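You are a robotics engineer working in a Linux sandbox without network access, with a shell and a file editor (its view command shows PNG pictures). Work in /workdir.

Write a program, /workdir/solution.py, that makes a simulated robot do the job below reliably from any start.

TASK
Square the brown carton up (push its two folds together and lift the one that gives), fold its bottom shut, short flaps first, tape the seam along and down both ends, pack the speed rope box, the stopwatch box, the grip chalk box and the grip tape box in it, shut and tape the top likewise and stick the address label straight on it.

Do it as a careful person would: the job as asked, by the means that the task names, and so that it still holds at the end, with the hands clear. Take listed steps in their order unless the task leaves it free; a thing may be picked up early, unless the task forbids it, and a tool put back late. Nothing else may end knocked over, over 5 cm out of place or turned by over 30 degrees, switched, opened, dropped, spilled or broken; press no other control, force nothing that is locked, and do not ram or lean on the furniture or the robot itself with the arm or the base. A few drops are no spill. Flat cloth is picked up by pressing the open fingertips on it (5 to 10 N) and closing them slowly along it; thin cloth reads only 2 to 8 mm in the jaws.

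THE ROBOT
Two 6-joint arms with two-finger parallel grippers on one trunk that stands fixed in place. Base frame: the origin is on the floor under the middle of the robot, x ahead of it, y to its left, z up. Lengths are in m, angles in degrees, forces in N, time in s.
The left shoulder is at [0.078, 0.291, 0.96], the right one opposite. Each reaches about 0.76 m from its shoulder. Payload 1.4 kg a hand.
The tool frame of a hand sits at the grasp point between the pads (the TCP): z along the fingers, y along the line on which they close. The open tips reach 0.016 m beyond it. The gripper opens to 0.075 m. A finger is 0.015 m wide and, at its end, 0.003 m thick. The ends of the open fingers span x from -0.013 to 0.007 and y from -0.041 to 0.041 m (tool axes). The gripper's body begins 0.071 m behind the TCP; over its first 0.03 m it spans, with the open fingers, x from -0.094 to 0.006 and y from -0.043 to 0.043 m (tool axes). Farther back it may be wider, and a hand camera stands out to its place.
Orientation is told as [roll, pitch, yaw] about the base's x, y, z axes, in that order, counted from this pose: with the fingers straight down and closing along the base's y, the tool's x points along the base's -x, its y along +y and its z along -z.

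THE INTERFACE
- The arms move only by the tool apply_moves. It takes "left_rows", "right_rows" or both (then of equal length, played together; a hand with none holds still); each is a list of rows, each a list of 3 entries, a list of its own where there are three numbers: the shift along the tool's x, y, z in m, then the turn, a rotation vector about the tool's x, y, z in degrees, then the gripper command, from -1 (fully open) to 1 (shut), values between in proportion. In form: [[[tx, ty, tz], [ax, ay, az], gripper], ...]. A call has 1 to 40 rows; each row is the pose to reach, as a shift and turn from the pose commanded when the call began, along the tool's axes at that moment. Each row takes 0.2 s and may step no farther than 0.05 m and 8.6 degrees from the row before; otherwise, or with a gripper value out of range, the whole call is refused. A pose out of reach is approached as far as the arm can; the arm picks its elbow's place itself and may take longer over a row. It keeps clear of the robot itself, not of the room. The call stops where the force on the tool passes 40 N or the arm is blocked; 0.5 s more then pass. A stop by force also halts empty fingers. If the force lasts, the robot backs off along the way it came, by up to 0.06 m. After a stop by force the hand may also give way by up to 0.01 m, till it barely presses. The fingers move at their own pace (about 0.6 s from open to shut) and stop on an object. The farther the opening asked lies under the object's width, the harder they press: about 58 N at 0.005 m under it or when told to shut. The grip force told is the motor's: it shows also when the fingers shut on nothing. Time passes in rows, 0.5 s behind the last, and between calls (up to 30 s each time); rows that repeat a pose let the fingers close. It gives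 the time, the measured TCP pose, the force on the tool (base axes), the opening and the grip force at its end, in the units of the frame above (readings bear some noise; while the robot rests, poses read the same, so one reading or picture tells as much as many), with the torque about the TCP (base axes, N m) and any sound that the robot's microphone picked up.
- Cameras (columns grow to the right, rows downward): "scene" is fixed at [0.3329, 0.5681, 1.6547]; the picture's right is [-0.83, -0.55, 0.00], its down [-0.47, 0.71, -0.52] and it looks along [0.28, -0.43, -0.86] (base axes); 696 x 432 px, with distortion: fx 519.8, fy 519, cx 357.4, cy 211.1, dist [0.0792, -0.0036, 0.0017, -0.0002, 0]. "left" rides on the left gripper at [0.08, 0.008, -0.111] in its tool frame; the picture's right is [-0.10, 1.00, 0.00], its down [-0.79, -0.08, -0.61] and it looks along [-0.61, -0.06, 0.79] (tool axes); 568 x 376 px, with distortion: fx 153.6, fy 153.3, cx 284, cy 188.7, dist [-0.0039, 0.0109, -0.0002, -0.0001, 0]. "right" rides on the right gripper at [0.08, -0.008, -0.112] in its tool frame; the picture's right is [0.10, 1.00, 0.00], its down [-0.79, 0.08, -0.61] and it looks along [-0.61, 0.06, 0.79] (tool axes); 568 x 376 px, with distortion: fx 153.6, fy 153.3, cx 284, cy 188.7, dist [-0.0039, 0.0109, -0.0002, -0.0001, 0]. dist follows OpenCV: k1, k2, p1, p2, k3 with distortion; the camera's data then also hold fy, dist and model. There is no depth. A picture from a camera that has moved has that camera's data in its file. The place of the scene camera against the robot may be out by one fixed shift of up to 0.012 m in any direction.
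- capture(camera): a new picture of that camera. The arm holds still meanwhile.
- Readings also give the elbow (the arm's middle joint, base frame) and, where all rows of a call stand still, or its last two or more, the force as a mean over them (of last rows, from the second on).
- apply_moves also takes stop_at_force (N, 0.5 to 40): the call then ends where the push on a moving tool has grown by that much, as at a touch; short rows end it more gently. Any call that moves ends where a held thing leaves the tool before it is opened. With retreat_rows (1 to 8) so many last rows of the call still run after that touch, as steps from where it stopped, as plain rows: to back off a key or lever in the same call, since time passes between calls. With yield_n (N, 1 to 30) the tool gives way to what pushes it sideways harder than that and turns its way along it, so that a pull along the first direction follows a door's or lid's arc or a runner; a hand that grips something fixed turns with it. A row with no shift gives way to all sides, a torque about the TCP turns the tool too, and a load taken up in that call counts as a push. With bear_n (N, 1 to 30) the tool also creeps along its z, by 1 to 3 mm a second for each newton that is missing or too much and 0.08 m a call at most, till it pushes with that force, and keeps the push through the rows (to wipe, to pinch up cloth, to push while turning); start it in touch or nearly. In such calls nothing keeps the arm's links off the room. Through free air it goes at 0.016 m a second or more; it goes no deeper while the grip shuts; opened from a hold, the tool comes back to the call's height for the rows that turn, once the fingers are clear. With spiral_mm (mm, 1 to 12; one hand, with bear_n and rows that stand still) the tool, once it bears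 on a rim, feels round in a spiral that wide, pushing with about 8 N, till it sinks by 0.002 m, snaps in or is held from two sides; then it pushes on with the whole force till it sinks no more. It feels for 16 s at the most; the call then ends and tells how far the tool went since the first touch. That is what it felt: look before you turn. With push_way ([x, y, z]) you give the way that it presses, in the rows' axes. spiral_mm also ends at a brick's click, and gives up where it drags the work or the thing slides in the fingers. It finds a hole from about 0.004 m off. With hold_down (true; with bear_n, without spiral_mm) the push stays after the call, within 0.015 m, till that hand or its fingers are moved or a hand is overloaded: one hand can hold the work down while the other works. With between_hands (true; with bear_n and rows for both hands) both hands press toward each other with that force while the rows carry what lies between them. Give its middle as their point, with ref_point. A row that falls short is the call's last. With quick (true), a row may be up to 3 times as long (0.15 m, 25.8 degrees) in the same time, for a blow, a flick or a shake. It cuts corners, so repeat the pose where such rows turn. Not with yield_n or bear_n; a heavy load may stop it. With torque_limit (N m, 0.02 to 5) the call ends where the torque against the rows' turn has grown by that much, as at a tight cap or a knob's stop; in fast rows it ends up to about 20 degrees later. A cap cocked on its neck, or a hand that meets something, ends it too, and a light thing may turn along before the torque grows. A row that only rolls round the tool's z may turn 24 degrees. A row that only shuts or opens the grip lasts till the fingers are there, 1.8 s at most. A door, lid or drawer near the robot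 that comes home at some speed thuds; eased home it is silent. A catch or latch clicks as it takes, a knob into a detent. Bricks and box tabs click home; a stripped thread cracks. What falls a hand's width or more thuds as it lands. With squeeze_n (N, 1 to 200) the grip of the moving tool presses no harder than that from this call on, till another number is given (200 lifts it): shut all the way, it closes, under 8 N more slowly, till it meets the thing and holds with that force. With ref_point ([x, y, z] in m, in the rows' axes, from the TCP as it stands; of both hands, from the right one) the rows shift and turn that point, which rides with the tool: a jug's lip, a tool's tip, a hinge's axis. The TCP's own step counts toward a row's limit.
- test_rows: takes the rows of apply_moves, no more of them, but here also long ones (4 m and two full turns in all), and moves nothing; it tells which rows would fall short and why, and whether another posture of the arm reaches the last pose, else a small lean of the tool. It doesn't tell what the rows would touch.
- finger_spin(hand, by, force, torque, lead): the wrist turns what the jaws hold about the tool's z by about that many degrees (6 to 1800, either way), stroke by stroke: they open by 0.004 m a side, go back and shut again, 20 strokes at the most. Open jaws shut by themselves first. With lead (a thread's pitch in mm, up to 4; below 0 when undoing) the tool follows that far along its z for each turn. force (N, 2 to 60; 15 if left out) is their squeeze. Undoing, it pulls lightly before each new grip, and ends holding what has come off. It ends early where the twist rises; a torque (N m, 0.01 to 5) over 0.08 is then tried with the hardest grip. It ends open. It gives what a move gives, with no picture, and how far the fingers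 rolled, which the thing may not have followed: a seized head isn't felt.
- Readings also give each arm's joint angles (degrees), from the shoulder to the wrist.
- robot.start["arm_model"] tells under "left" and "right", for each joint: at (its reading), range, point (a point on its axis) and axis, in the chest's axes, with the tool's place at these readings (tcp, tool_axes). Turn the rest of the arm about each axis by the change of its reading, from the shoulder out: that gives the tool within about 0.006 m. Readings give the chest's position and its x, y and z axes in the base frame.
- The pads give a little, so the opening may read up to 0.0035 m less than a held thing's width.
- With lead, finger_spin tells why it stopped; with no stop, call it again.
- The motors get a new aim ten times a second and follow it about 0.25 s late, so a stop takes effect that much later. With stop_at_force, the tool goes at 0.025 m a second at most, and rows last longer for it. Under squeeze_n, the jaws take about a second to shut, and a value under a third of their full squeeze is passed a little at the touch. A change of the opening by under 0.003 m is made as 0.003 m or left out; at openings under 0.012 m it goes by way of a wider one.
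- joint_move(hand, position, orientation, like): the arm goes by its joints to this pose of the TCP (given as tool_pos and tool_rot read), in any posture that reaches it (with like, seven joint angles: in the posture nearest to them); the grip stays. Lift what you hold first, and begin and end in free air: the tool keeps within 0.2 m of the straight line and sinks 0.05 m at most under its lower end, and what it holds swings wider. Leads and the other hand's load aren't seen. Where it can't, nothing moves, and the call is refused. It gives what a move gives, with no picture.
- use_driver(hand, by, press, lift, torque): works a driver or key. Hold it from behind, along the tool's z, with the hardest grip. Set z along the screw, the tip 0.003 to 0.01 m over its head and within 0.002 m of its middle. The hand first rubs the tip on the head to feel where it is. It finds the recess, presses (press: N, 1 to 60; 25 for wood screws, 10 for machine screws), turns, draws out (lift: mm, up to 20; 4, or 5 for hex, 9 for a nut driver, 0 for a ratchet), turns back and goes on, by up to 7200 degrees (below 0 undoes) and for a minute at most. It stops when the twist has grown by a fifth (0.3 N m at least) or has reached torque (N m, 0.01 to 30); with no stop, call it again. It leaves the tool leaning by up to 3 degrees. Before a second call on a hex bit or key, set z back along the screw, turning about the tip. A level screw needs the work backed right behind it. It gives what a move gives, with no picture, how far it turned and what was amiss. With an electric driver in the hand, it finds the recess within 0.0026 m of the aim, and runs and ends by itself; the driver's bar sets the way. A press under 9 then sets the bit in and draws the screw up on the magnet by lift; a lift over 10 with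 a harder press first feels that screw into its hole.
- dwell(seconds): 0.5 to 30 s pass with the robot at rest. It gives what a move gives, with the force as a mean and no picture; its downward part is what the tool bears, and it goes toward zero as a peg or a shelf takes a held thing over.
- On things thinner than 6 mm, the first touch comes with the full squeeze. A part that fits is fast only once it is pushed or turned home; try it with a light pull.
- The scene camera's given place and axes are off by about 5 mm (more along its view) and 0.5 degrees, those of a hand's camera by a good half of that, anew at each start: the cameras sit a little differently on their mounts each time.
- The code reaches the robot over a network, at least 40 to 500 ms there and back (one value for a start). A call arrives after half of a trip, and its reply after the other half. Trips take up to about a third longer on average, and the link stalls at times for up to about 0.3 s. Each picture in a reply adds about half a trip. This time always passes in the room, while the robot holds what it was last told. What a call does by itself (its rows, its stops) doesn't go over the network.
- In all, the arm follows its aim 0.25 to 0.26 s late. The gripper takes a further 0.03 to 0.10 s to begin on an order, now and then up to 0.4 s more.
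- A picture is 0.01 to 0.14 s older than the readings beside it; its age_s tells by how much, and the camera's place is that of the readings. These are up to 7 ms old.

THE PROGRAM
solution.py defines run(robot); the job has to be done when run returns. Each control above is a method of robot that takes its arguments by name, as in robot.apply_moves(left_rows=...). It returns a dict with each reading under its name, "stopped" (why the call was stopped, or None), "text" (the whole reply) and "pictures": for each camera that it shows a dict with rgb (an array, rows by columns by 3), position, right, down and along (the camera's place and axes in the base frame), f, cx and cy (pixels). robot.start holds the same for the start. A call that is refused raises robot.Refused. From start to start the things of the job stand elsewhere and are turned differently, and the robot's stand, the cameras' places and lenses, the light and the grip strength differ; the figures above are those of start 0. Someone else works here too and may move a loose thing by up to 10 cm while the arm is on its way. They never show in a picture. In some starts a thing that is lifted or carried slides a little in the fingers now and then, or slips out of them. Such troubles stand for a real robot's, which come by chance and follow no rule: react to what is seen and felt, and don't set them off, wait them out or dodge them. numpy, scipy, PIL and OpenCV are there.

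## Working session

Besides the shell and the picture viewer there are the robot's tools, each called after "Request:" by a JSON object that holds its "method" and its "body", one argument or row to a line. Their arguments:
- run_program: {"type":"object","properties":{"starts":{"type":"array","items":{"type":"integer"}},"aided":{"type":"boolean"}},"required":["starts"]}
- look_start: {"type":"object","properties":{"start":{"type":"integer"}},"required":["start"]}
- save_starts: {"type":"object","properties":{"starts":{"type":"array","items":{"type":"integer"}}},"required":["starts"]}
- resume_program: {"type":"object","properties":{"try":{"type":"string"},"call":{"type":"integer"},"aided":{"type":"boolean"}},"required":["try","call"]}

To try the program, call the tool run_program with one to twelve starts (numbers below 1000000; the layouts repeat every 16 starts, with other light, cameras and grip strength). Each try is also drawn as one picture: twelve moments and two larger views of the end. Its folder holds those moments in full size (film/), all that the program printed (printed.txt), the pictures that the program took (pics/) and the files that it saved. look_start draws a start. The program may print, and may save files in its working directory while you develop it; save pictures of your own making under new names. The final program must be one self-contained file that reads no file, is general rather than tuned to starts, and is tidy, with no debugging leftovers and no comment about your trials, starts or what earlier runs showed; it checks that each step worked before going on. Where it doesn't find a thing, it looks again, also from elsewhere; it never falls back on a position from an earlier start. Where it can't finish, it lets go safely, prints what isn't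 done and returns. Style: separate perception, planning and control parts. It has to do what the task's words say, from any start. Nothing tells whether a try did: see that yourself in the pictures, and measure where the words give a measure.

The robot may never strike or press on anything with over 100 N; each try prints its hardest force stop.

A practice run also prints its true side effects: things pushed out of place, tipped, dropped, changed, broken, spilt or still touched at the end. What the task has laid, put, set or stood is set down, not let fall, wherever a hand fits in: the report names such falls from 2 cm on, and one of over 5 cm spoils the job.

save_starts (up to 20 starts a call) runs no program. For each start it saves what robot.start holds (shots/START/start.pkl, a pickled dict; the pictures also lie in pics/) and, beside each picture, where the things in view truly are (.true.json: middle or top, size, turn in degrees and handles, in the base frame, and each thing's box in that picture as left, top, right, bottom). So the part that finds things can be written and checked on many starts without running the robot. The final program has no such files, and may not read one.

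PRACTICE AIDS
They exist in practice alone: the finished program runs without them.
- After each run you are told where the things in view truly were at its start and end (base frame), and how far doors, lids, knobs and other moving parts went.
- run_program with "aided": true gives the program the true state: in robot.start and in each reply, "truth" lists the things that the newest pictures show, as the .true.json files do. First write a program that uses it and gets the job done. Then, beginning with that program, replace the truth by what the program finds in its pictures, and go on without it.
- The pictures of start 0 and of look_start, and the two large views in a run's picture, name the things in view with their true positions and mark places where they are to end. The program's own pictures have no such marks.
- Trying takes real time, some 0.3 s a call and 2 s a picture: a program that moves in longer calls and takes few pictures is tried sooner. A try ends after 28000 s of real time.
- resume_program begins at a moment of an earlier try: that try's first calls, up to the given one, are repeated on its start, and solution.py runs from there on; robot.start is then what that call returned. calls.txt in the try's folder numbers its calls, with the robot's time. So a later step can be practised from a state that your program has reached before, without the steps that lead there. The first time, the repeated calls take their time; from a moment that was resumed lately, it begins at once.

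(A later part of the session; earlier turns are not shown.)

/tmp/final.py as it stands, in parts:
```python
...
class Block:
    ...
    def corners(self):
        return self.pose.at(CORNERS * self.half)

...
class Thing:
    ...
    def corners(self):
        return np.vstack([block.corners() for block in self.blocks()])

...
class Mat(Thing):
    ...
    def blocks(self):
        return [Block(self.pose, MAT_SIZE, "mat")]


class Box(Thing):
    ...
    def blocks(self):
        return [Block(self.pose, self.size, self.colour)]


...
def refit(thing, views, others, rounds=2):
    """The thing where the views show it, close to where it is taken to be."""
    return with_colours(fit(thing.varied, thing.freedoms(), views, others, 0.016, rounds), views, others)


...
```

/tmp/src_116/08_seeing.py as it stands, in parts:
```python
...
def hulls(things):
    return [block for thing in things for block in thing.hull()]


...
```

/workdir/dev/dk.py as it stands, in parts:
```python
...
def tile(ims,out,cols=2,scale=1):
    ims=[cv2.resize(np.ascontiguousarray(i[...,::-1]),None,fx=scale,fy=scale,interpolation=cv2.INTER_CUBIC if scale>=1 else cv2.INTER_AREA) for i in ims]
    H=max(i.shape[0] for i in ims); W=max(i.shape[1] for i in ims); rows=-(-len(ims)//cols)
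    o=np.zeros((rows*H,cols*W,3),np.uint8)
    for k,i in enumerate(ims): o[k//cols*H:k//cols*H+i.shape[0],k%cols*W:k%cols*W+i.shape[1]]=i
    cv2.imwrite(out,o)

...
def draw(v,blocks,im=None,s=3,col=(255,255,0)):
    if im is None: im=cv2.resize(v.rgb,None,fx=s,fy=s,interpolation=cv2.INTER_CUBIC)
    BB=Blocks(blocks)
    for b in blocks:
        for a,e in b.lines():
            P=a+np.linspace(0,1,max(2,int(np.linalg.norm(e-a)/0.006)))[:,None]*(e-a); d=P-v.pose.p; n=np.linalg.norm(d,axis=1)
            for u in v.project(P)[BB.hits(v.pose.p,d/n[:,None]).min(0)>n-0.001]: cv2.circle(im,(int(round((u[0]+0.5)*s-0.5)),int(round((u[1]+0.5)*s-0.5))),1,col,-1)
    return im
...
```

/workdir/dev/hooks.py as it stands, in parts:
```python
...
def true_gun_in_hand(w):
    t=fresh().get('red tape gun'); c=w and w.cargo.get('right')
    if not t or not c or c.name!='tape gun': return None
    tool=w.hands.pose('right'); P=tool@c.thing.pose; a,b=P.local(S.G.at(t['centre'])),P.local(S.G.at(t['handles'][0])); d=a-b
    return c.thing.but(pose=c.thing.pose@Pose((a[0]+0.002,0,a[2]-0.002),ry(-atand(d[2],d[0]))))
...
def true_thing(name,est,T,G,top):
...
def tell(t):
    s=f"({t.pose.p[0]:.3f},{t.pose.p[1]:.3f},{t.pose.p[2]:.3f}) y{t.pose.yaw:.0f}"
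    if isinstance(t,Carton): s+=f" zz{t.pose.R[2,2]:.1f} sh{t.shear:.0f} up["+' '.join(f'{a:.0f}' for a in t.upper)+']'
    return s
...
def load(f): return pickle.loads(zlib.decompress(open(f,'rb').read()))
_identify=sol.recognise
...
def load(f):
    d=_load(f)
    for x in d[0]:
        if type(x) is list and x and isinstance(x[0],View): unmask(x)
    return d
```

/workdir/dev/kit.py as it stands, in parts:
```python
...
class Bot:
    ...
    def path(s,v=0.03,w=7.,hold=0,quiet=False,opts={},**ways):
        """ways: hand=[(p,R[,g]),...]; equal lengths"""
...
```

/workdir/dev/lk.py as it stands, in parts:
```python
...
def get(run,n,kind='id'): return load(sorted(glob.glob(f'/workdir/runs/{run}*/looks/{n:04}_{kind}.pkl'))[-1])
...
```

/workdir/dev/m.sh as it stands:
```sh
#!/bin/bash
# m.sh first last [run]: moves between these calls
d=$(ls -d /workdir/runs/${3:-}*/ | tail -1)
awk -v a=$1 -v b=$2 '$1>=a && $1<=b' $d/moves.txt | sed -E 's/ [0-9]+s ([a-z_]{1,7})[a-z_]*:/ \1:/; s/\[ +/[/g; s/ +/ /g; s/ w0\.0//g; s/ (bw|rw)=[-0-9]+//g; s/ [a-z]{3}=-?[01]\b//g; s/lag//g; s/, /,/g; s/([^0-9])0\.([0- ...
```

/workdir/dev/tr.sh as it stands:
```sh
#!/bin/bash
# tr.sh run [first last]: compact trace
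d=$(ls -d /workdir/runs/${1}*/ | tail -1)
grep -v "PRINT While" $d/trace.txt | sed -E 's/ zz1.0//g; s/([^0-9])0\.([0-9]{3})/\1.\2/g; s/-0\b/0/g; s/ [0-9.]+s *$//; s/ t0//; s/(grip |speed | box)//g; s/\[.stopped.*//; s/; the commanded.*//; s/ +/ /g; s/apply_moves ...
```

```bash
cd /workdir/dev; sort -k5 -n /tmp/mem.log | tail -2; ./tr.sh 116_start89 380 | grep -v "heard" | head -110
```

```text
12:19 1 17.6562
12:20 1 17.6562
 ~383 tape gun 2v (.493,-.419,.749) y67 sup0.47 ERR -43,-29,-1 y-82.2 TILT 2
 ~388 carton 2v (.432,-.064,.846) y-27 sh90 up[91 85 90 87] sup0.59 ERR 0,0,0 y0.4 sh0 up[1 -5 0 -3]
 ~388 judge_tape True 0.0
388 1011s turn_over
 388 1011s slide_by_the_sides (.420,-.070,.846) y0 sh90 up[90 90 90 90]
 388 1011s farthest_hold (.420,-.070,.846) y0 sh90 up[90 90 90 90]
 ~397 carton 2v (.422,-.070,.846) y0 sh90 up[90 90 90 90] sup0.64 ERR 1,0,0 y0.2 sh0 up[0 0 0 0]
 397 1033s tumble_once
 ~406 carton 2v (.429,-.065,.827) y-77 zz0.0 sh91 up[90 90 90 90] sup0.62 ERR -1,3,1 y0.3 sh1 up[0 0 0 0]
 406 1058s tumble_once
 ~415 carton 2v (.415,-.067,.772) y179 zz-1.0 sh90 up[90 90 90 90] sup0.69 ERR 0,2,0 y0.1 sh0 up[0 0 0 0]
 415 1086s spread_long_flaps
 ~431 carton 2v (.415,-.066,.772) y-1 sh90 up[-1 -64 1 -65] sup0.70 ERR 0,0,0 y0.0 sh0 up[-1 0 -1 0]
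431 1120s pack
 431 1120s tow (.420,-.168,.772) y0 sh90 up[-1 -64 1 -65]
 431 1120s farthest_hold (.420,-.168,.772) y0 sh90 up[-1 -64 1 -65]
 ~445 carton 2v (.417,-.167,.772) y1 sh90 up[-1 -65 0 -65] sup0.69 ERR 0,0,0 y0.2 sh0 up[-1 -1 0 0]
 445 1163s take_box rope
 445 1163s hand_over rope
 445 1163s shift_box rope 8
 445 1163s ferry rope (.380,.068,.740) y0
 ~447 rope 1v (.443,.350,.738) y102 sup0.55 ERR 3,0,0 y0.8
 ~458 rope 1v (.377,.068,.740) y-1 sup0.69 ERR 0,1,0 y0.0
 ~462 rope 1v (.376,.065,.740) y-1 sup0.73 ERR 0,-2,0 y0.4
 466 1222s put_in
 ~471 carton 2v (.416,-.167,.772) y0 sh91 up[-1 -65 0 -63] sup0.71 ERR -1,-1,0 y0.2 sh0 up[-1 -1 0 1]
 ~471 cargo rope moved [-1. 0. -1.] [0. 1. 0.] sup0.33 ERR(tool) [-2. -2. 2.] tilt 1 mine 2
 ~486 carton 2v (.417,-.166,.772) y0 sh90 up[-2 -65 -1 -63] sup0.68 ERR 0,1,0 y0.1 sh0 up[-2 -1 -1 2]
 ~486 judge_inside
 rope (-.012,.008,-.025) y0 ERR 1,-1,0 y0.1 (-.013,.009,-.025) y0
 486 1274s shove_rope
 ~501 carton 2v (.419,-.166,.772) y0 sh90 up[-2 -65 -2 -63] sup0.59 ERR 2,1,0 y0.0 sh0 up[-2 -1 -1 2]
 ~501 judge_inside
 rope (-.013,.050,-.025) y1 ERR 0,-1,0 y0.9 (-.013,.051,-.025) y0
 501 1323s take_box chalk
 501 1323s hand_over chalk
 501 1323s shift_box chalk 8
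 501 1323s ferry chalk (.380,.069,.740) y0
 ~504 chalk 1v (.529,.311,.740) y0 sup0.61 ERR 0,0,2 y0.4
 ~516 chalk 1v (.383,.068,.740) y1 sup0.60 ERR 1,0,0 y0.4
 ~519 chalk 1v (.383,.066,.740) y0 sup0.67 ERR 0,-2,0 y0.5
 523 1381s put_in
 !! 524 apply_moves stopped in row 6 (right hand): the held thing left the tool
 526 FAILED in put_in: stopped in row 6 (right hand): the held thing left the tool
 526 1386s recover
 ~535 carton 2v (.417,-.170,.772) y0 sh90 up[-2 -64 0 -64] sup0.62 ERR 0,-3,0 y0.2 sh0 up[-2 0 0 0]
 ~540 chalk 2v (.366,.087,.757) y71 sup0.70 ERR -1,1,0 y-89.8 TILT 90
 540 1418s take_box chalk
 540 1418s hand_over chalk
 540 1418s shift_box chalk 8
 540 1418s ferry chalk (.380,.065,.757) y0
 540 1418s drag_box chalk (.380,.065,.757) y0
 ~543 chalk 1v (.366,.087,.757) y70 sup0.57 ERR 0,1,0 y-90.0 TILT 90
 ~547 chalk 1v (.382,.066,.757) y70 sup0.55 ERR 1,2,0 y-89.1 TILT 90
 547 1441s ferry chalk (.380,.065,.757) y0
 547 1441s drag_box chalk (.380,.065,.757) y0
 547 FAILED in drag_box: the chalk is out of reach
 547 FAILED in ferry: the chalk is out of reach
 547 1441s recover
 ~554 carton 2v (.416,-.168,.772) y1 sh90 up[-1 -65 0 -65] sup0.67 ERR -1,-1,0 y0.3 sh0 up[-1 -1 0 0]
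 554 1455s ferry chalk (.380,.067,.757) y0
 554 1455s drag_box chalk (.380,.067,.757) y0
 554 FAILED in drag_box: the chalk is out of reach
 554 FAILED in ferry: the chalk is out of reach
 554 1455s recover
 ~563 carton 2v (.417,-.168,.772) y1 sh90 up[-1 -65 -1 -64] sup0.67 ERR -1,-1,0 y0.3 sh0 up[-1 -1 0 0]
 563 1477s ferry chalk (.380,.067,.757) y0
 563 1477s drag_box chalk (.380,.067,.757) y0
 563 FAILED in drag_box: the chalk is out of reach
 563 FAILED in ferry: the chalk is out of reach
 563 1477s recover
 ~572 carton 2v (.416,-.168,.772) y1 sh90 up[-2 -64 -1 -64] sup0.67 ERR -1,-1,0 y0.4 sh0 up[-2 -1 0 0]
 572 1498s ferry chalk (.380,.067,.757) y0
 572 1498s drag_box chalk (.380,.067,.757) y0
 572 FAILED in drag_box: the chalk is out of reach
 572 FAILED in ferry: the chalk is out of reach
 572 1498s recover
 ~581 carton 2v (.417,-.168,.772) y1 sh90 up[-1 -64 0 -65] sup0.67 ERR -1,-1,0 y0.4 sh0 up[-1 -1 0 0]
 581 1520s ferry chalk (.380,.067,.757) y0
 581 1520s drag_box chalk (.380,.067,.757) y0
 581 FAILED in drag_box: the chalk is out of reach
 581 FAILED in ferry: the chalk is out of reach
 581 1520s recover
 ~590 carton 2v (.417,-.167,.772) y1 sh90 up[-1 -65 0 -65] sup0.68 ERR -1,0,0 y0.4 sh0 up[-1 -1 0 0]
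 590 1541s ferry chalk (.380,.068,.757) y0
 590 1541s drag_box chalk (.380,.068,.757) y0
 590 FAILED in drag_box: the chalk is out of reach
 590 FAILED in ferry: the chalk is out of reach
 590 1541s recover
 ~599 carton 2v (.416,-.167,.772) y1 sh90 up[-1 -65 0 -65] sup0.67 ERR -1,-1,0 y0.4 sh0 up[-1 -1 0 0]
 599 1563s ferry chalk (.380,.068,.757) y0
 599 1563s drag_box chalk (.380,.068,.757) y0
 599 FAILED in drag_box: the chalk is out of reach
 599 FAILED in ferry: the chalk is out of reach
 599 1563s recover
 ~608 carton 2v (.417,-.168,.772) y1 sh90 up[-2 -65 -1 -65] sup0.67 ERR 0,-1,0 y0.3 sh0 up[-2 -1 0 0]
 608 FAILED in shift_box: could not move the chalk
 608 FAILED in hand_over: could not move the chalk
 608 FAILED in take_box: could not move the chalk
 608 1584s recover
 ~617 carton 2v (.416,-.168,.772) y1 sh90 up[-1 -65 -1 -65] sup0.67 ERR -1,-1,0 y0.3 sh0 up[-1 -1 0 0]
 617 1605s take_box chalk
 617 1605s hand_over chalk
 617 1605s shift_box chalk 8
 617 1605s ferry chalk (.380,.067,.757) y0
 617 1605s drag_box chalk (.380,.067,.757) y0
 617 FAILED in drag_box: the chalk is out of reach
 617 FAILED in ferry: the chalk is out of reach
 617 1605s recover
 ~626 carton 2v (.417,-.168,.772) y1 sh90 up[-1 -65 -1 -65] sup0.67 ERR 0,-1,0 y0.3 sh0 up[-1 -1 0 0]
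```

```bash
cd /workdir/dev; awk '{print $NF, $1}' /tmp/mem.log | sort -n | tail -1; head -3 /tmp/mem.log; grep -v heard ../runs/116_start89/trace.txt | grep -n '!!\|FAILED' | head -5 | cut -c1-200; ./tr.sh 116_start89 300 384 | grep -v heard; ./m.sh 519 526 116_start89; for r in 80 81 83 85 88 90 93 94; do echo == $r; ./tr.sh 116_start$r | grep -v heard | grep '!!\|FAILED\|NOT FOUND'; done; grep -n "form\b\|FORMS\|stands_on_end\|other_forms" src/*.py | cut -c1-170
```

```text
3157.8 11:59
11:15 1 17.6562
11:16 33 1276.49
11:17 37 2542.96
32:   !! 100 apply_moves stopped in row 9 (right hand): the force on the tool passed its limit at 40 N (the readings are from after the stop); the commanded pose is now the measured one ['stopped in r
33:  102 FAILED in break_open: stopped in row 9 (right hand): the force on the tool passed its limit at 40 N (the readings are from after the stop); the commanded pose is now the measured one
46:   !! 159 apply_moves stopped in row 6 (right hand): the held thing left the tool; the commanded pose is now the measured one ['stopped in row 6 (right hand): the held thing left the tool; the comm
47:  161 FAILED in stand_on_its_head: stopped in row 6 (right hand): the held thing left the tool; the commanded pose is now the measured one
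91:   371 FAILED in put_gun: stopped in row 31 (right hand): the held thing left the tool; the commanded pose is now the measured one
 ~304 carton 2v (.435,-.064,.846) y-33 sh89 up[86 50 89 31] sup0.54 ERR 0,0,0 y0.3 sh0 up[0 21 3 -2]
 304 762s press_long_flaps
 ~316 carton 2v (.433,-.062,.846) y-27 sh90 up[86 45 89 44] sup0.66 ERR 1,0,0 y0.3 sh0 up[-1 -2 2 -3]
316 795s tape_bottom
 316 795s tape_seam
 316 795s crease_bottom_flaps
 316 795s lay_gun_ready
 316 795s shift_gun (.412,-.423,.749) y58 lay the tape gun ready
 316 795s take_gun
 ~318 tape gun 1v (.413,-.425,.749) y11 sup0.30 ERR 0,-2,0 y0.2
 321 810s put_gun (.412,-.423,.749) y58
 ~329 tape gun 1v (.425,-.418,.749) y61 sup0.43 ERR 1,-4,0 y0.3
 330 831s hold_flaps_shut
 330 831s press_flaps_together
 ~339 carton 3v (.433,-.064,.846) y-27 sh90 up[91 91 90 91] sup0.70 ERR 1,-1,0 y0.3 sh0 up[1 1 0 1]
 339 857s take_gun
 ~341 tape gun 1v (.425,-.418,.749) y61 sup0.80 ERR 2,-3,0 y0.3
 348 880s run_gun_along
 ~352 cargo tape gun moved [1. 0. 0.] [0. 0. 0.] sup0.46 ERR(tool) [4. 2. 2.] tilt 92 mine 91
 367 952s put_gun (.425,-.418,.749) y61
 !! 369 apply_moves stopped in row 31 (right hand): the held thing left the tool
 371 FAILED in put_gun: stopped in row 31 (right hand): the held thing left the tool
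 371 964s recover
 ~379 carton 2v (.431,-.064,.846) y-28 sh90 up[91 81 90 81] sup0.56 ERR -1,-1,0 y0.1 sh0 up[1 -9 0 -9]
 ~383 tape gun 2v (.493,-.419,.749) y67 sup0.47 ERR -43,-29,-1 y-82.2 TILT 2
520 take_bo:841 r [2 -3 3] F[0 0 1] w75.0 | [.42,-.247,.772] y180 t90 btf=-64 lw=90
521 take_bo:841 r [3 -2 2] F[0 0 2] w75.0 | [.42,-.247,.772] y180 t90 btf=-64 lw=90
522 take_bo:841 r [4 -1 5] F[0 -1 4] w51.2 | [.42,-.247,.772] y180 t90 btf=-64 lw=90
523 take_bo:842 r [3 -1 1] F[0 0 2] w51.2 | [.42,-.247,.772] y180 t90 btf=-64 lw=90
524 put_in:847 r [63 -226 33] F[12 -2 -48] w29.1 | [.42,-.247,.772] y180 t90 btf=-64 lw=90
== 80
== 81
 !! 124 apply_moves stopped in row 21 (right hand): the held thing left the tool
 ~270 tape gun 1v NOT FOUND 0.3s true (.491,-.582,.749) y-7
 ~726 tape gun 1v NOT FOUND 0.4s true (.493,-.587,.749) y-4
== 83
== 85
== 88
 ~267 tape gun 1v NOT FOUND 0.3s true (.514,-.381,.749) y16
 ~716 tape gun 1v NOT FOUND 0.4s true (.513,-.384,.749) y18
== 90
== 93
 !! 525 apply_moves stopped in row 6 (right hand): the held thing left the tool
 527 FAILED in take_box: stopped in row 6 (right hand): the held thing left the tool
 !! 596 apply_moves stopped in row 9 (left hand): the held thing left the tool
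 598 FAILED in ferry: stopped in row 9 (left hand): the held thing left the tool
== 94
src/00_geometry.py:11:from scipy.spatial.transform import Rotation
src/05_models.py:79:    form = 0  # the way in which it lies
src/05_models.py:95:    def other_forms(self):
src/05_models.py:135:    FORMS = np.array([(0, 1, 2), (0, 2, 1), (1, 2, 0)])  # flat, on its side, on its end
src/05_models.py:148:    def other_forms(self):
src/05_models.py:149:        def toppled(form, size):
src/05_models.py:150:            turn = 90 if {form, self.form} == {0, 2} else 0
src/05_models.py:151:            return self.but(form=form, size=size, pose=self.pose @ Pose((size[2] - self.size[2]) / 2 * Z, rz(turn)))
src/05_models.py:153:        sizes = self.KINDS[self.name][1][self.FORMS]
src/05_models.py:154:        return [toppled(form, size) for form, size in enumerate(sizes) if form != self.form and size[2] < 0.1]
src/05_models.py:156:    def stands_on_end(self):
src/05_models.py:157:        return self.form == 2
src/12_tracking.py:55:    for k, form in enumerate([first] + first.other_forms()):
src/12_tracking.py:56:        for place in search(form, masked, (extent, extent), np.arange(-turns, turns + 1, 6), places=2, each=2):
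src/12_tracking.py:60:    best = max((doubted(refit(found, views, others), 4 * (found.form != first.form)) for found in finalists), key=by_score)
src/12_tracking.py:110:        for k, form in enumerate([box] + box.other_forms()[:1]):
src/12_tracking.py:112:                     for guess in next(search(form, [within_walls], (0.05, 0.05), turns, each=3))]
src/40_skills.py:165:    if not holds or box.stands_on_end() or name in worker.fumbled and holds[0][0] < 0.6 and planner.drag(name, spot):
src/40_skills.py:196:        return name in worker.packed or box and not box.stands_on_end() and will_do(box)
```

```bash
cd /workdir/dev; ./m.sh 94 101 116_start89; ./m.sh 154 160 116_start89; ./m.sh 366 382 116_start89; sed -n 1,100p src/12_tracking.py; cat dr.py
```

```text
96 take_by:251 l [0 -3 3] F[-1 -1 -1] r [0 0 1] F[0 0 0] w8.1 | [.424,.012,.724] y-109 t0 lw=2
97 take_by:252 l [1 -1 2] F[0 0 0] | [.424,.012,.724] y-109 t0 lw=2
98 take_by:253 l [3 -1 1] F[0 -1 -9] r [3 -1 1] F[0 0 -3] w7.7 | [.424,.012,.724] y-109 t0 lw=2
99 take_by:256 r [4 4 0] F[1 5 -6] w7.7 | [.425,.013,.724] y-109 t0 lw=2
100 break_o:280 l [3 -1 -2] F[-2 -8 -9] r [1 1 1] F[3 8 -4] w8.1 | [.428,.021,.724] y-109 t0 lw=2
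155 stand_o:327 l [3 -2 2] F[-1 0 2] | lw=85
156 stand_o:328 r [2 0 0] F[2 1 -1] w60.1 | lw=85
157 stand_o:329 r [-1 -1 -2] F[0 0 -1] w38.1 | lw=85
158 stand_o:330 r [-1 -3 -6] F[2 2 -3] w27.0 | bbf=-5 lw=84
159 stand_o:332 r [-3 -16 17] F[7 5 -7] w13.0 | bbf=-7 lw=81
366 run_gun:712 l [2 -1 3] F[0 -1 -1] | gun[-1 0 -2] r1 t90 [.399,-.134,.846] y-28 t90 bbf=90 fbf=90 lbf=90 lw=90 rbf=90
367 put_gun:732 l [-1 -1 1] F[0 0 0] | gun[-2 0 -2] r1 t90 [.399,-.134,.846] y-28 t90 bbf=90 fbf=90 lbf=90 lw=90 rbf=90
368 put_gun:618 r [1 1 7] F[0 0 1] w21.7 | gun[-1 0 -1] r1 t90 [.399,-.134,.846] y-28 t90 bbf=90 fbf=90 lbf=90 lw=90 rbf=90
369 put_gun:618 r [-31 -33 -169] F[14 -8 -6] | gun[49 0 -249] r-44 t2 [.399,-.134,.846] y-28 t90 fbf=90 rbf=90
372 tape_se:742 r [-1 -2 -1] F[0 0 0] | [.399,-.134,.846] y-28 t90 fbf=90 rbf=90
373 tape_se:742 r [0 -2 2] F[-1 0 1] | [.399,-.134,.846] y-28 t90 fbf=90 rbf=90
374 tape_se:742 l [0 1 0] F[0 0 0] | [.399,-.134,.846] y-28 t90 fbf=90 rbf=90
375 tape_se:742 l [0 2 1] F[-1 1 1] | [.399,-.134,.846] y-28 t90 bbf=90 fbf=90 lbf=90 lw=90 rbf=90
377 tape_se:742 l [0 -1 1] F[0 0 0] | [.399,-.134,.846] y-28 t90 fbf=90 rbf=90
378 tape_se:742 r [-1 -1 1] F[-1 0 1] | [.399,-.134,.846] y-28 t90 bbf=90 fbf=90 lbf=90 lw=90 rbf=90
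380 tape_se:742 l [1 2 4] F[0 1 2] | [.399,-.134,.846] y-28 t90 bbf=90 fbf=90 lbf=90 lw=90 rbf=90
382 tape_se:742 r [2 4 2] F[0 1 1] | [.399,-.134,.846] y-28 t90 bbf=90 fbf=90 lbf=90 rbf=90


# =====================================================================================
# Perception: following the things through the job
# =====================================================================================


def with_colours(thing, views, others):
    """The thing with its score taken against chance and raised by how well its colours fill it (`filled`)."""
    area, filled = colour_fill(thing.blocks(), views, others)
    bonus = (filled - 0.45 * area) / (0.012 if isinstance(thing, Carton) else 0.0048)
    return thing.but(score=thing.score - thing.chance + bonus, filled=filled / (area + 0.002))


def as_it_stands(thing, views, others):
    """The thing with a score for how well the views bear it out, just where it is."""
    edges = [Edges(view, thing.blocks(), others, 0.004) for view in views]
    offsets, weights = np.vstack([e.offsets for e in edges]), np.vstack([e.weights for e in edges])
    matched = match_edges(np.zeros(len(offsets)), offsets, weights, np.hypot(1.5, 2 * roughness(edges)))[0]
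    return with_colours(thing.but(score=edge_score(matched), chance=chance_score(edges)), views, others)


def refit(thing, views, others, rounds=2):
    """The thing where the views show it, close to where it is taken to be."""
    return with_colours(fit(thing.varied, thing.freedoms(), views, others, 0.016, rounds), views, others)


def doubted(thing, doubt):
    return thing.but(score=thing.score - doubt)


def seek_flaps(carton, views, others, flaps):
    """The carton with these upper flaps, each within its range, at the angles that suit the views best."""
    before = carton.upper
    for _ in range(2):
        for wall, (low, high) in flaps.items():
            angles = [before[wall], *np.linspace(low, high, 2 + int((high - low) / 8))]
            carton = max((doubted(as_it_stands(carton.folded({wall: angle}), views, others),
                                  min(abs(angle - before[wall]) / 8, 6))
                          for angle in angles), key=by_score)
        if abs(np.subtract(carton.upper, before)).max() < 20:
            break
    return carton


def recognise(guesses, views, known, extent, turns, flaps):
    """The best fit at one of the guesses or within an extent about the first; None if the views do not bear it out."""
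    first, others = guesses[0], hulls(known)
    masked = [view.behind(others) for view in views]

    def tried(things, doubt):
        return [doubted(refit(thing, views, others, 1), doubt) for thing in things]

    fits = tried(guesses, 0) + tried(first.other_shapes(), 1)
    for k, form in enumerate([first] + first.other_forms()):
        for place in search(form, masked, (extent, extent), np.arange(-turns, turns + 1, 6), places=2, each=2):
            fits += tried(place, 1 + 2 * k)
    fits += tried(max(fits, key=by_score).other_shapes(), 1)
    finalists = sorted(fits, key=by_score)[-3:]
    best = max((doubted(refit(found, views, others), 4 * (found.form != first.form)) for found in finalists), key=by_score)
    if flaps:
        best = refit(seek_flaps(best, views, others, flaps), views, others)
    return best if best.support > best.SUPPORT * (1.4 if len(views) == 1 else 0.9) and best.filled > 0.3 else None


def fit_in_hand(thing, tool, views, others):
    """A thing, given in the tool's frame, where it has slid to between the jaws; None if the views do not show it."""
    def slid(x, y, z, *turn):
        return Pose((x, y, z), rotation(turn)) @ thing.pose

    found = fit(lambda *x: thing.but(pose=tool @ slid(*x), sliding=x), thing.PLAY, views, others, 0.016)
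    return found.but(pose=slid(*np.multiply(found.sliding, (1, 0, 1, 0, 1, 0)))) if found.support > 0.2 else None


def lies_there(thing, views, others):
    """Whether the views plainly show the thing where it is taken to be."""
    found = refit(thing, views, others)
    return found.support > 0.4 and found.filled > 0.5


def tape_track(carton, stretch):
    """Rows of points across the tape's way, and their normals: the near end wall (below -0.103), the top, the far one."""
    along, across = np.meshgrid(np.arange(*stretch, 0.005), (-0.058, -0.045, -0.008, 0.008, 0.045, 0.058), indexing="ij")
    down = np.maximum(0, abs(along) - 0.103)
    points = np.stack([np.clip(along, -0.103, 0.103), across, 0.05 - down], -1)
    return carton.pose.at(points), np.where(down[:, :1] > 0, np.sign(along[:, :1]) * X, Z) @ carton.pose.R.T


def bare_length(carton, views, hiding):
    """Over what length of its way, from 3 cm down one end wall to 3 cm down the other, the tape is plainly missing."""
    points, normals = tape_track(carton, (-0.135, 0.136))
    contrast, clear_of_corners = np.full(len(points), np.nan), abs(abs(np.arange(-0.135, 0.136, 0.005)) - 0.103) > 0.007
    for view in views:
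        pixels, sight = view.project(points), view.pose.p - points[:, 2]
        faced = (sight * normals).sum(1) > 0.25 * np.linalg.norm(sight, axis=1)
        seen = view.behind(hiding).shows(points).all(1) & faced & (sample(view.rgb, pixels).min(-1).max(1) < 235)
        tint = sample(view.tint(), pixels)
        stands_out = np.linalg.norm(tint[:, 2:4].mean(1) - tint[:, [0, 1, 4, 5]].mean(1), axis=1)
        contrast = np.fmax(contrast, np.where(seen & clear_of_corners, stands_out, np.nan))
    return 0.005 * (contrast < 0.1).sum()
"""dr.py run:n ...: true thing (green) in the views; with -f the found one (yellow); -r raw"""
from pb import *
ims=[]
for a in [a for a in sys.argv[1:] if a[0]!='-']:
    r,k,n=a.split(':'); name,guesses,views,known,x,T,G,top=case(dict(run=f'{r}_start{k}',n=int(n)))
    f=hooks._identify(None,name,guesses,views,known,*x); t=complete(true_thing(name,f or guesses[0],T,G,top),guesses[0])
    print(a,name,f and (tell(f),round(f.support,2),compare(f,t)),t and tell(t))
    for v in views[-2:]:
        im=cv2.resize(v.rgb,None,fx=3,fy=3,interpolation=cv2.INTER_CUBIC)
        if '-f' in sys.argv and f: draw(v,f.blocks(),im)
        elif '-r' not in sys.argv: draw(v,t.blocks(),im,col=(0,255,0))
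        ims.append(cut(v,im,(t or f or guesses[0]).corners(),size=400))
tile(ims,'/workdir/v/a.png',min(len(ims),4))
```

```bash
cd /workdir/dev; export OMP_NUM_THREADS=1 OPENBLAS_NUM_THREADS=1; cat > /tmp/g1.py <<'E'
import sys; sys.path.insert(0,'/workdir/dev')
from pb import *
a,T,G,top=load('/workdir/runs/116_start89/looks/0383_id.pkl'); name,guesses,views,known,extent,turns,flaps=a
print([tell(g) for g in guesses],extent,turns,T.get('red tape gun'))
t=true_thing(name,guesses[0],T,G,top)
for e,tu in ((0.12,30),(0.2,90),(0.35,180)):
    f=hooks._identify(guesses,views,known,e,tu,{}); print(e,tu,f and (tell(f),round(f.support,2),round(f.filled,2),round(f.score,1)))
    if e==0.12: f0=f
r=refit(t,views,hulls(known)); print('true',tell(r),r.support,r.filled,r.score)
ims=[]
for v in views:
    im=cv2.resize(v.rgb,None,fx=3,fy=3,interpolation=cv2.INTER_CUBIC); draw(v,f0.blocks(),im); ims.append(cut(v,im,np.vstack([t.corners(),f0.corners()]),size=450))
tile(ims,'/workdir/v/a.png',2)
E
python /tmp/g1.py; grep -n "def search" -A48 src/08_seeing.py
```

```text
['(0.424,-0.382,0.749) y88'] 0.12 30 {'name': 'red tape gun', 'centre': [0.538, -0.394, 0.75], 'size': [0.307, 0.125, 0.058], 'yaw': 149.0, 'tilt': 2, 'foot_top_z': [0.719, 0.78], 'handles': [[0.627, -0.428, 0.75]], 'n': 383}
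0.12 30 ('(0.493,-0.419,0.749) y67', np.float64(0.47), np.float64(0.66), np.float64(12.2))
0.2 90 ('(0.538,-0.393,0.749) y149', np.float64(0.5), np.float64(0.75), np.float64(21.9))
0.35 180 ('(0.538,-0.393,0.749) y149', np.float64(0.5), np.float64(0.75), np.float64(21.9))
true (0.537,-0.392,0.750) y149 0.5061006108358561 0.7453094680961421 21.947854986318347
299:def search(thing, views, extent, turns, places=3, each=4):
300-    """Guesses at which the thing's colours fill its shape and end there, some for each of the best places.
301-
302-    They lie within an extent (x, y) about its pose, and among these turns."""
303-    cell, layer = 0.005, 0.025
304-    parts = [(b.material, b.inner_points(0.012) - thing.pose.p * (1, 1, 0)) for b in thing.marks()]
305-    reach = int(max(np.linalg.norm(points[:, :2], axis=1).max() for _, points in parts) / cell) + 7
306-    xs, ys = [np.arange(-int(half / cell) - reach, int(half / cell) + reach + 1) * cell for half in extent]
307-    plane = np.stack(np.meshgrid(xs, ys, [0], indexing="ij"), -1)[:, :, 0] + thing.pose.p * (1, 1, 0)
308-    slices = {}
309-    for material, points in parts:
310-        for level in set(np.round(points[:, 2] / layer)):
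311-            slices.setdefault((material, level), []).append(points[np.round(points[:, 2] / layer) == level])
312-    scores = np.zeros((len(turns), len(xs) - 2 * reach, len(ys) - 2 * reach))
313-    for (material, _), points in slices.items():
314-        points = np.vstack(points)
315-        level, votes, seen = plane + Z * points[:, 2].mean(), 0, 0
316-        for view in views:
317-            pixels = view.project(level)
318-            shows = view.shows(level, pixels)
319-            votes, seen = votes + shows * view.likeness(material, pixels), seen + shows
320-        votes = ((votes + 0.1) / (seen + 1)).astype(np.float32)
321-        for k, turn in enumerate(turns):
322-            cells = np.round((points @ rz(turn).T)[:, :2] / cell).astype(int) + reach
323-            stamp = np.zeros((2 * reach + 1, 2 * reach + 1), np.float32)
324-            np.add.at(stamp, tuple(cells.T), 1)
325-            ring = np.subtract(*[cv2.dilate(np.sign(stamp), np.ones((size, size))) for size in (11, 7)])
326-            scores[k] += cv2.matchTemplate(votes, stamp - ring * np.float32(0.5 * len(points) / ring.sum()), cv2.TM_CCORR)
327-    scores /= sum(len(points) for _, points in parts)
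328-    for _ in range(places):
329-        guesses, around = [], np.unravel_index(scores.argmax(), scores.shape)[1:]
330-        for _ in range(each):
331-            k, i, j = np.unravel_index(scores.argmax(), scores.shape)
332-            guesses.append(thing.varied(xs[i + reach], ys[j + reach], turns[k]).but(filled=scores[k, i, j]))
333-            scores[abs(np.array(turns) - turns[k]) < 16, max(i - 3, 0):i + 4, max(j - 3, 0):j + 4] = 0
334-        scores[:, max(around[0] - 12, 0):around[0] + 13, max(around[1] - 12, 0):around[1] + 13] = 0
335-        yield guesses
336-
337-
338-def hulls(things):
339-    return [block for thing in things for block in thing.hull()]
340-
341-
342-def by_score(thing):
343-    return thing.score
344-
345-
346-def find(thing, views, extent, turns, known=(), each=4):
347-    """The thing where the views show it, within an extent about its pose and at one of these turns from it; or None."""
```

View /workdir/v/a.png

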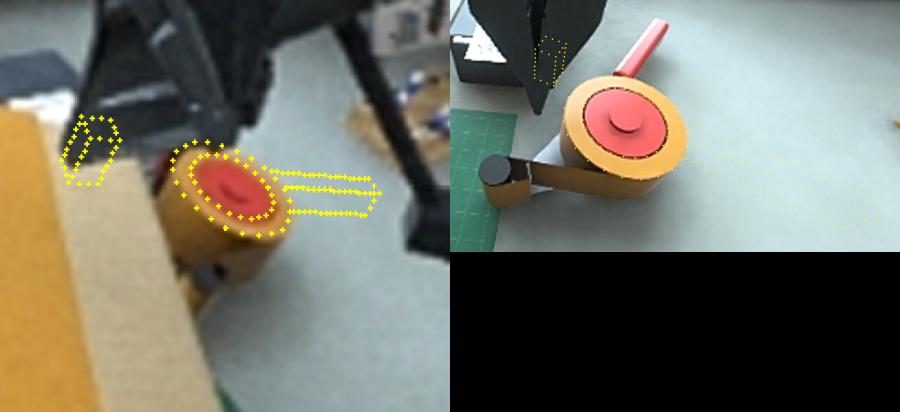

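```bash
cd /workdir/runs; for r in 10[1-9]* 11[0126]*; do [ -f $r/trace.txt ] || continue; grep -h "held thing left" $r/trace.txt | grep '!!' | awk -v r=$r '{print r,$2,$7}' | while read a n row; do awk -v n=$n -v a=$a -v row=$row '$1==n{print a,"row",row,$0}' $a/moves.txt | sed -E 's/ +/ /g; s/\[ /[/g; s/_start/_/; s/F\[[^]]*\]//g; s/(\| (gun[^]]*\] r-?[0-9]+ t[0-9]+)?).*/\1/' | cut -c1-130; done; done | grep -v "lead_fold\|overbend\|leave_the_fold\|swing\|crease_\|turn_long"
```

```text
102_9 row 6 406 1022s put_in:670 r lag[2 -1 0]  w30.7 | 
103_11 row 6 521 1334s ferry:156 l lag[-6 1 -11]  w31.2 | 
103_11 row 9 807 2037s bring_flaps_together:543 l lag[18 24 0]  w11.7 | 
103_14 row 9 786 1939s bring_flaps_together:543 l lag[19 29 -3]  w11.7 | 
103_15 row 9 623 1541s bring_flaps_together:543 l lag[20 27 -6]  w11.4 | 
103_4 row 9 712 1657s bring_flaps_together:543 l lag[20 26 -2]  w11.7 | 
105_17 row 7 787 1946s lay_label:838 r lag[-1 2 -2]  w0.6 | 
105_19 row 6 219 536s put_gun:529 r lag[-18 8 -20]  w0.0 | gun[-15 0 -50] r3 t0
106_24 row 5 418 1024s put_in:749 r lag[8 -236 71]  w39.1 | 
106_25 row 6 134 335s stand_on_its_head:310 r lag[-1 -13 18]  w12.2 | 
106_28 row 5 1054 2680s bring_flaps_together:583 l lag[69 27 -9]  w12.3 | 
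111_37 row 6 690 1709s act:687 r lag[-8 -9 -18]  w0.0 | gun[-19 0 -79] r4 t0
111_44 row 40 348 907s put_gun:587 r lag[-11 -7 -15]  w0.0 | gun[-11 0 -43] r5 t0
111_44 row 6 584 1539s take_box:784 r lag[-3 -4 -12]  w5.5 | 
112_49 row 5 44 95s ferry:178 r lag[-1 -7 -1]  w31.6 | 
112_50 row 6 398 991s put_in:825 r lag[27 -230 47]  w27.7 | 
112_53 row 5 537 1482s ferry:178 l lag[1 1 -1]  w33.9 | 
116_89 row 6 159 401s stand_on_its_head:332 r lag[-3 -16 17]  w13.0 | 
116_89 row 31 369 962s put_gun:618 r lag[-31 -33 -169]  w0.0 | gun[49 0 -249] r-44 t2
116_89 row 6 524 1383s put_in:847 r lag[63 -226 33]  w29.1 | 
116_93 row 6 525 1515s take_box:842 r lag[2 -3 -4]  w26.9 | 
116_93 row 9 596 1715s ferry:187 l lag[1 2 -1]  w23.8 | 
```

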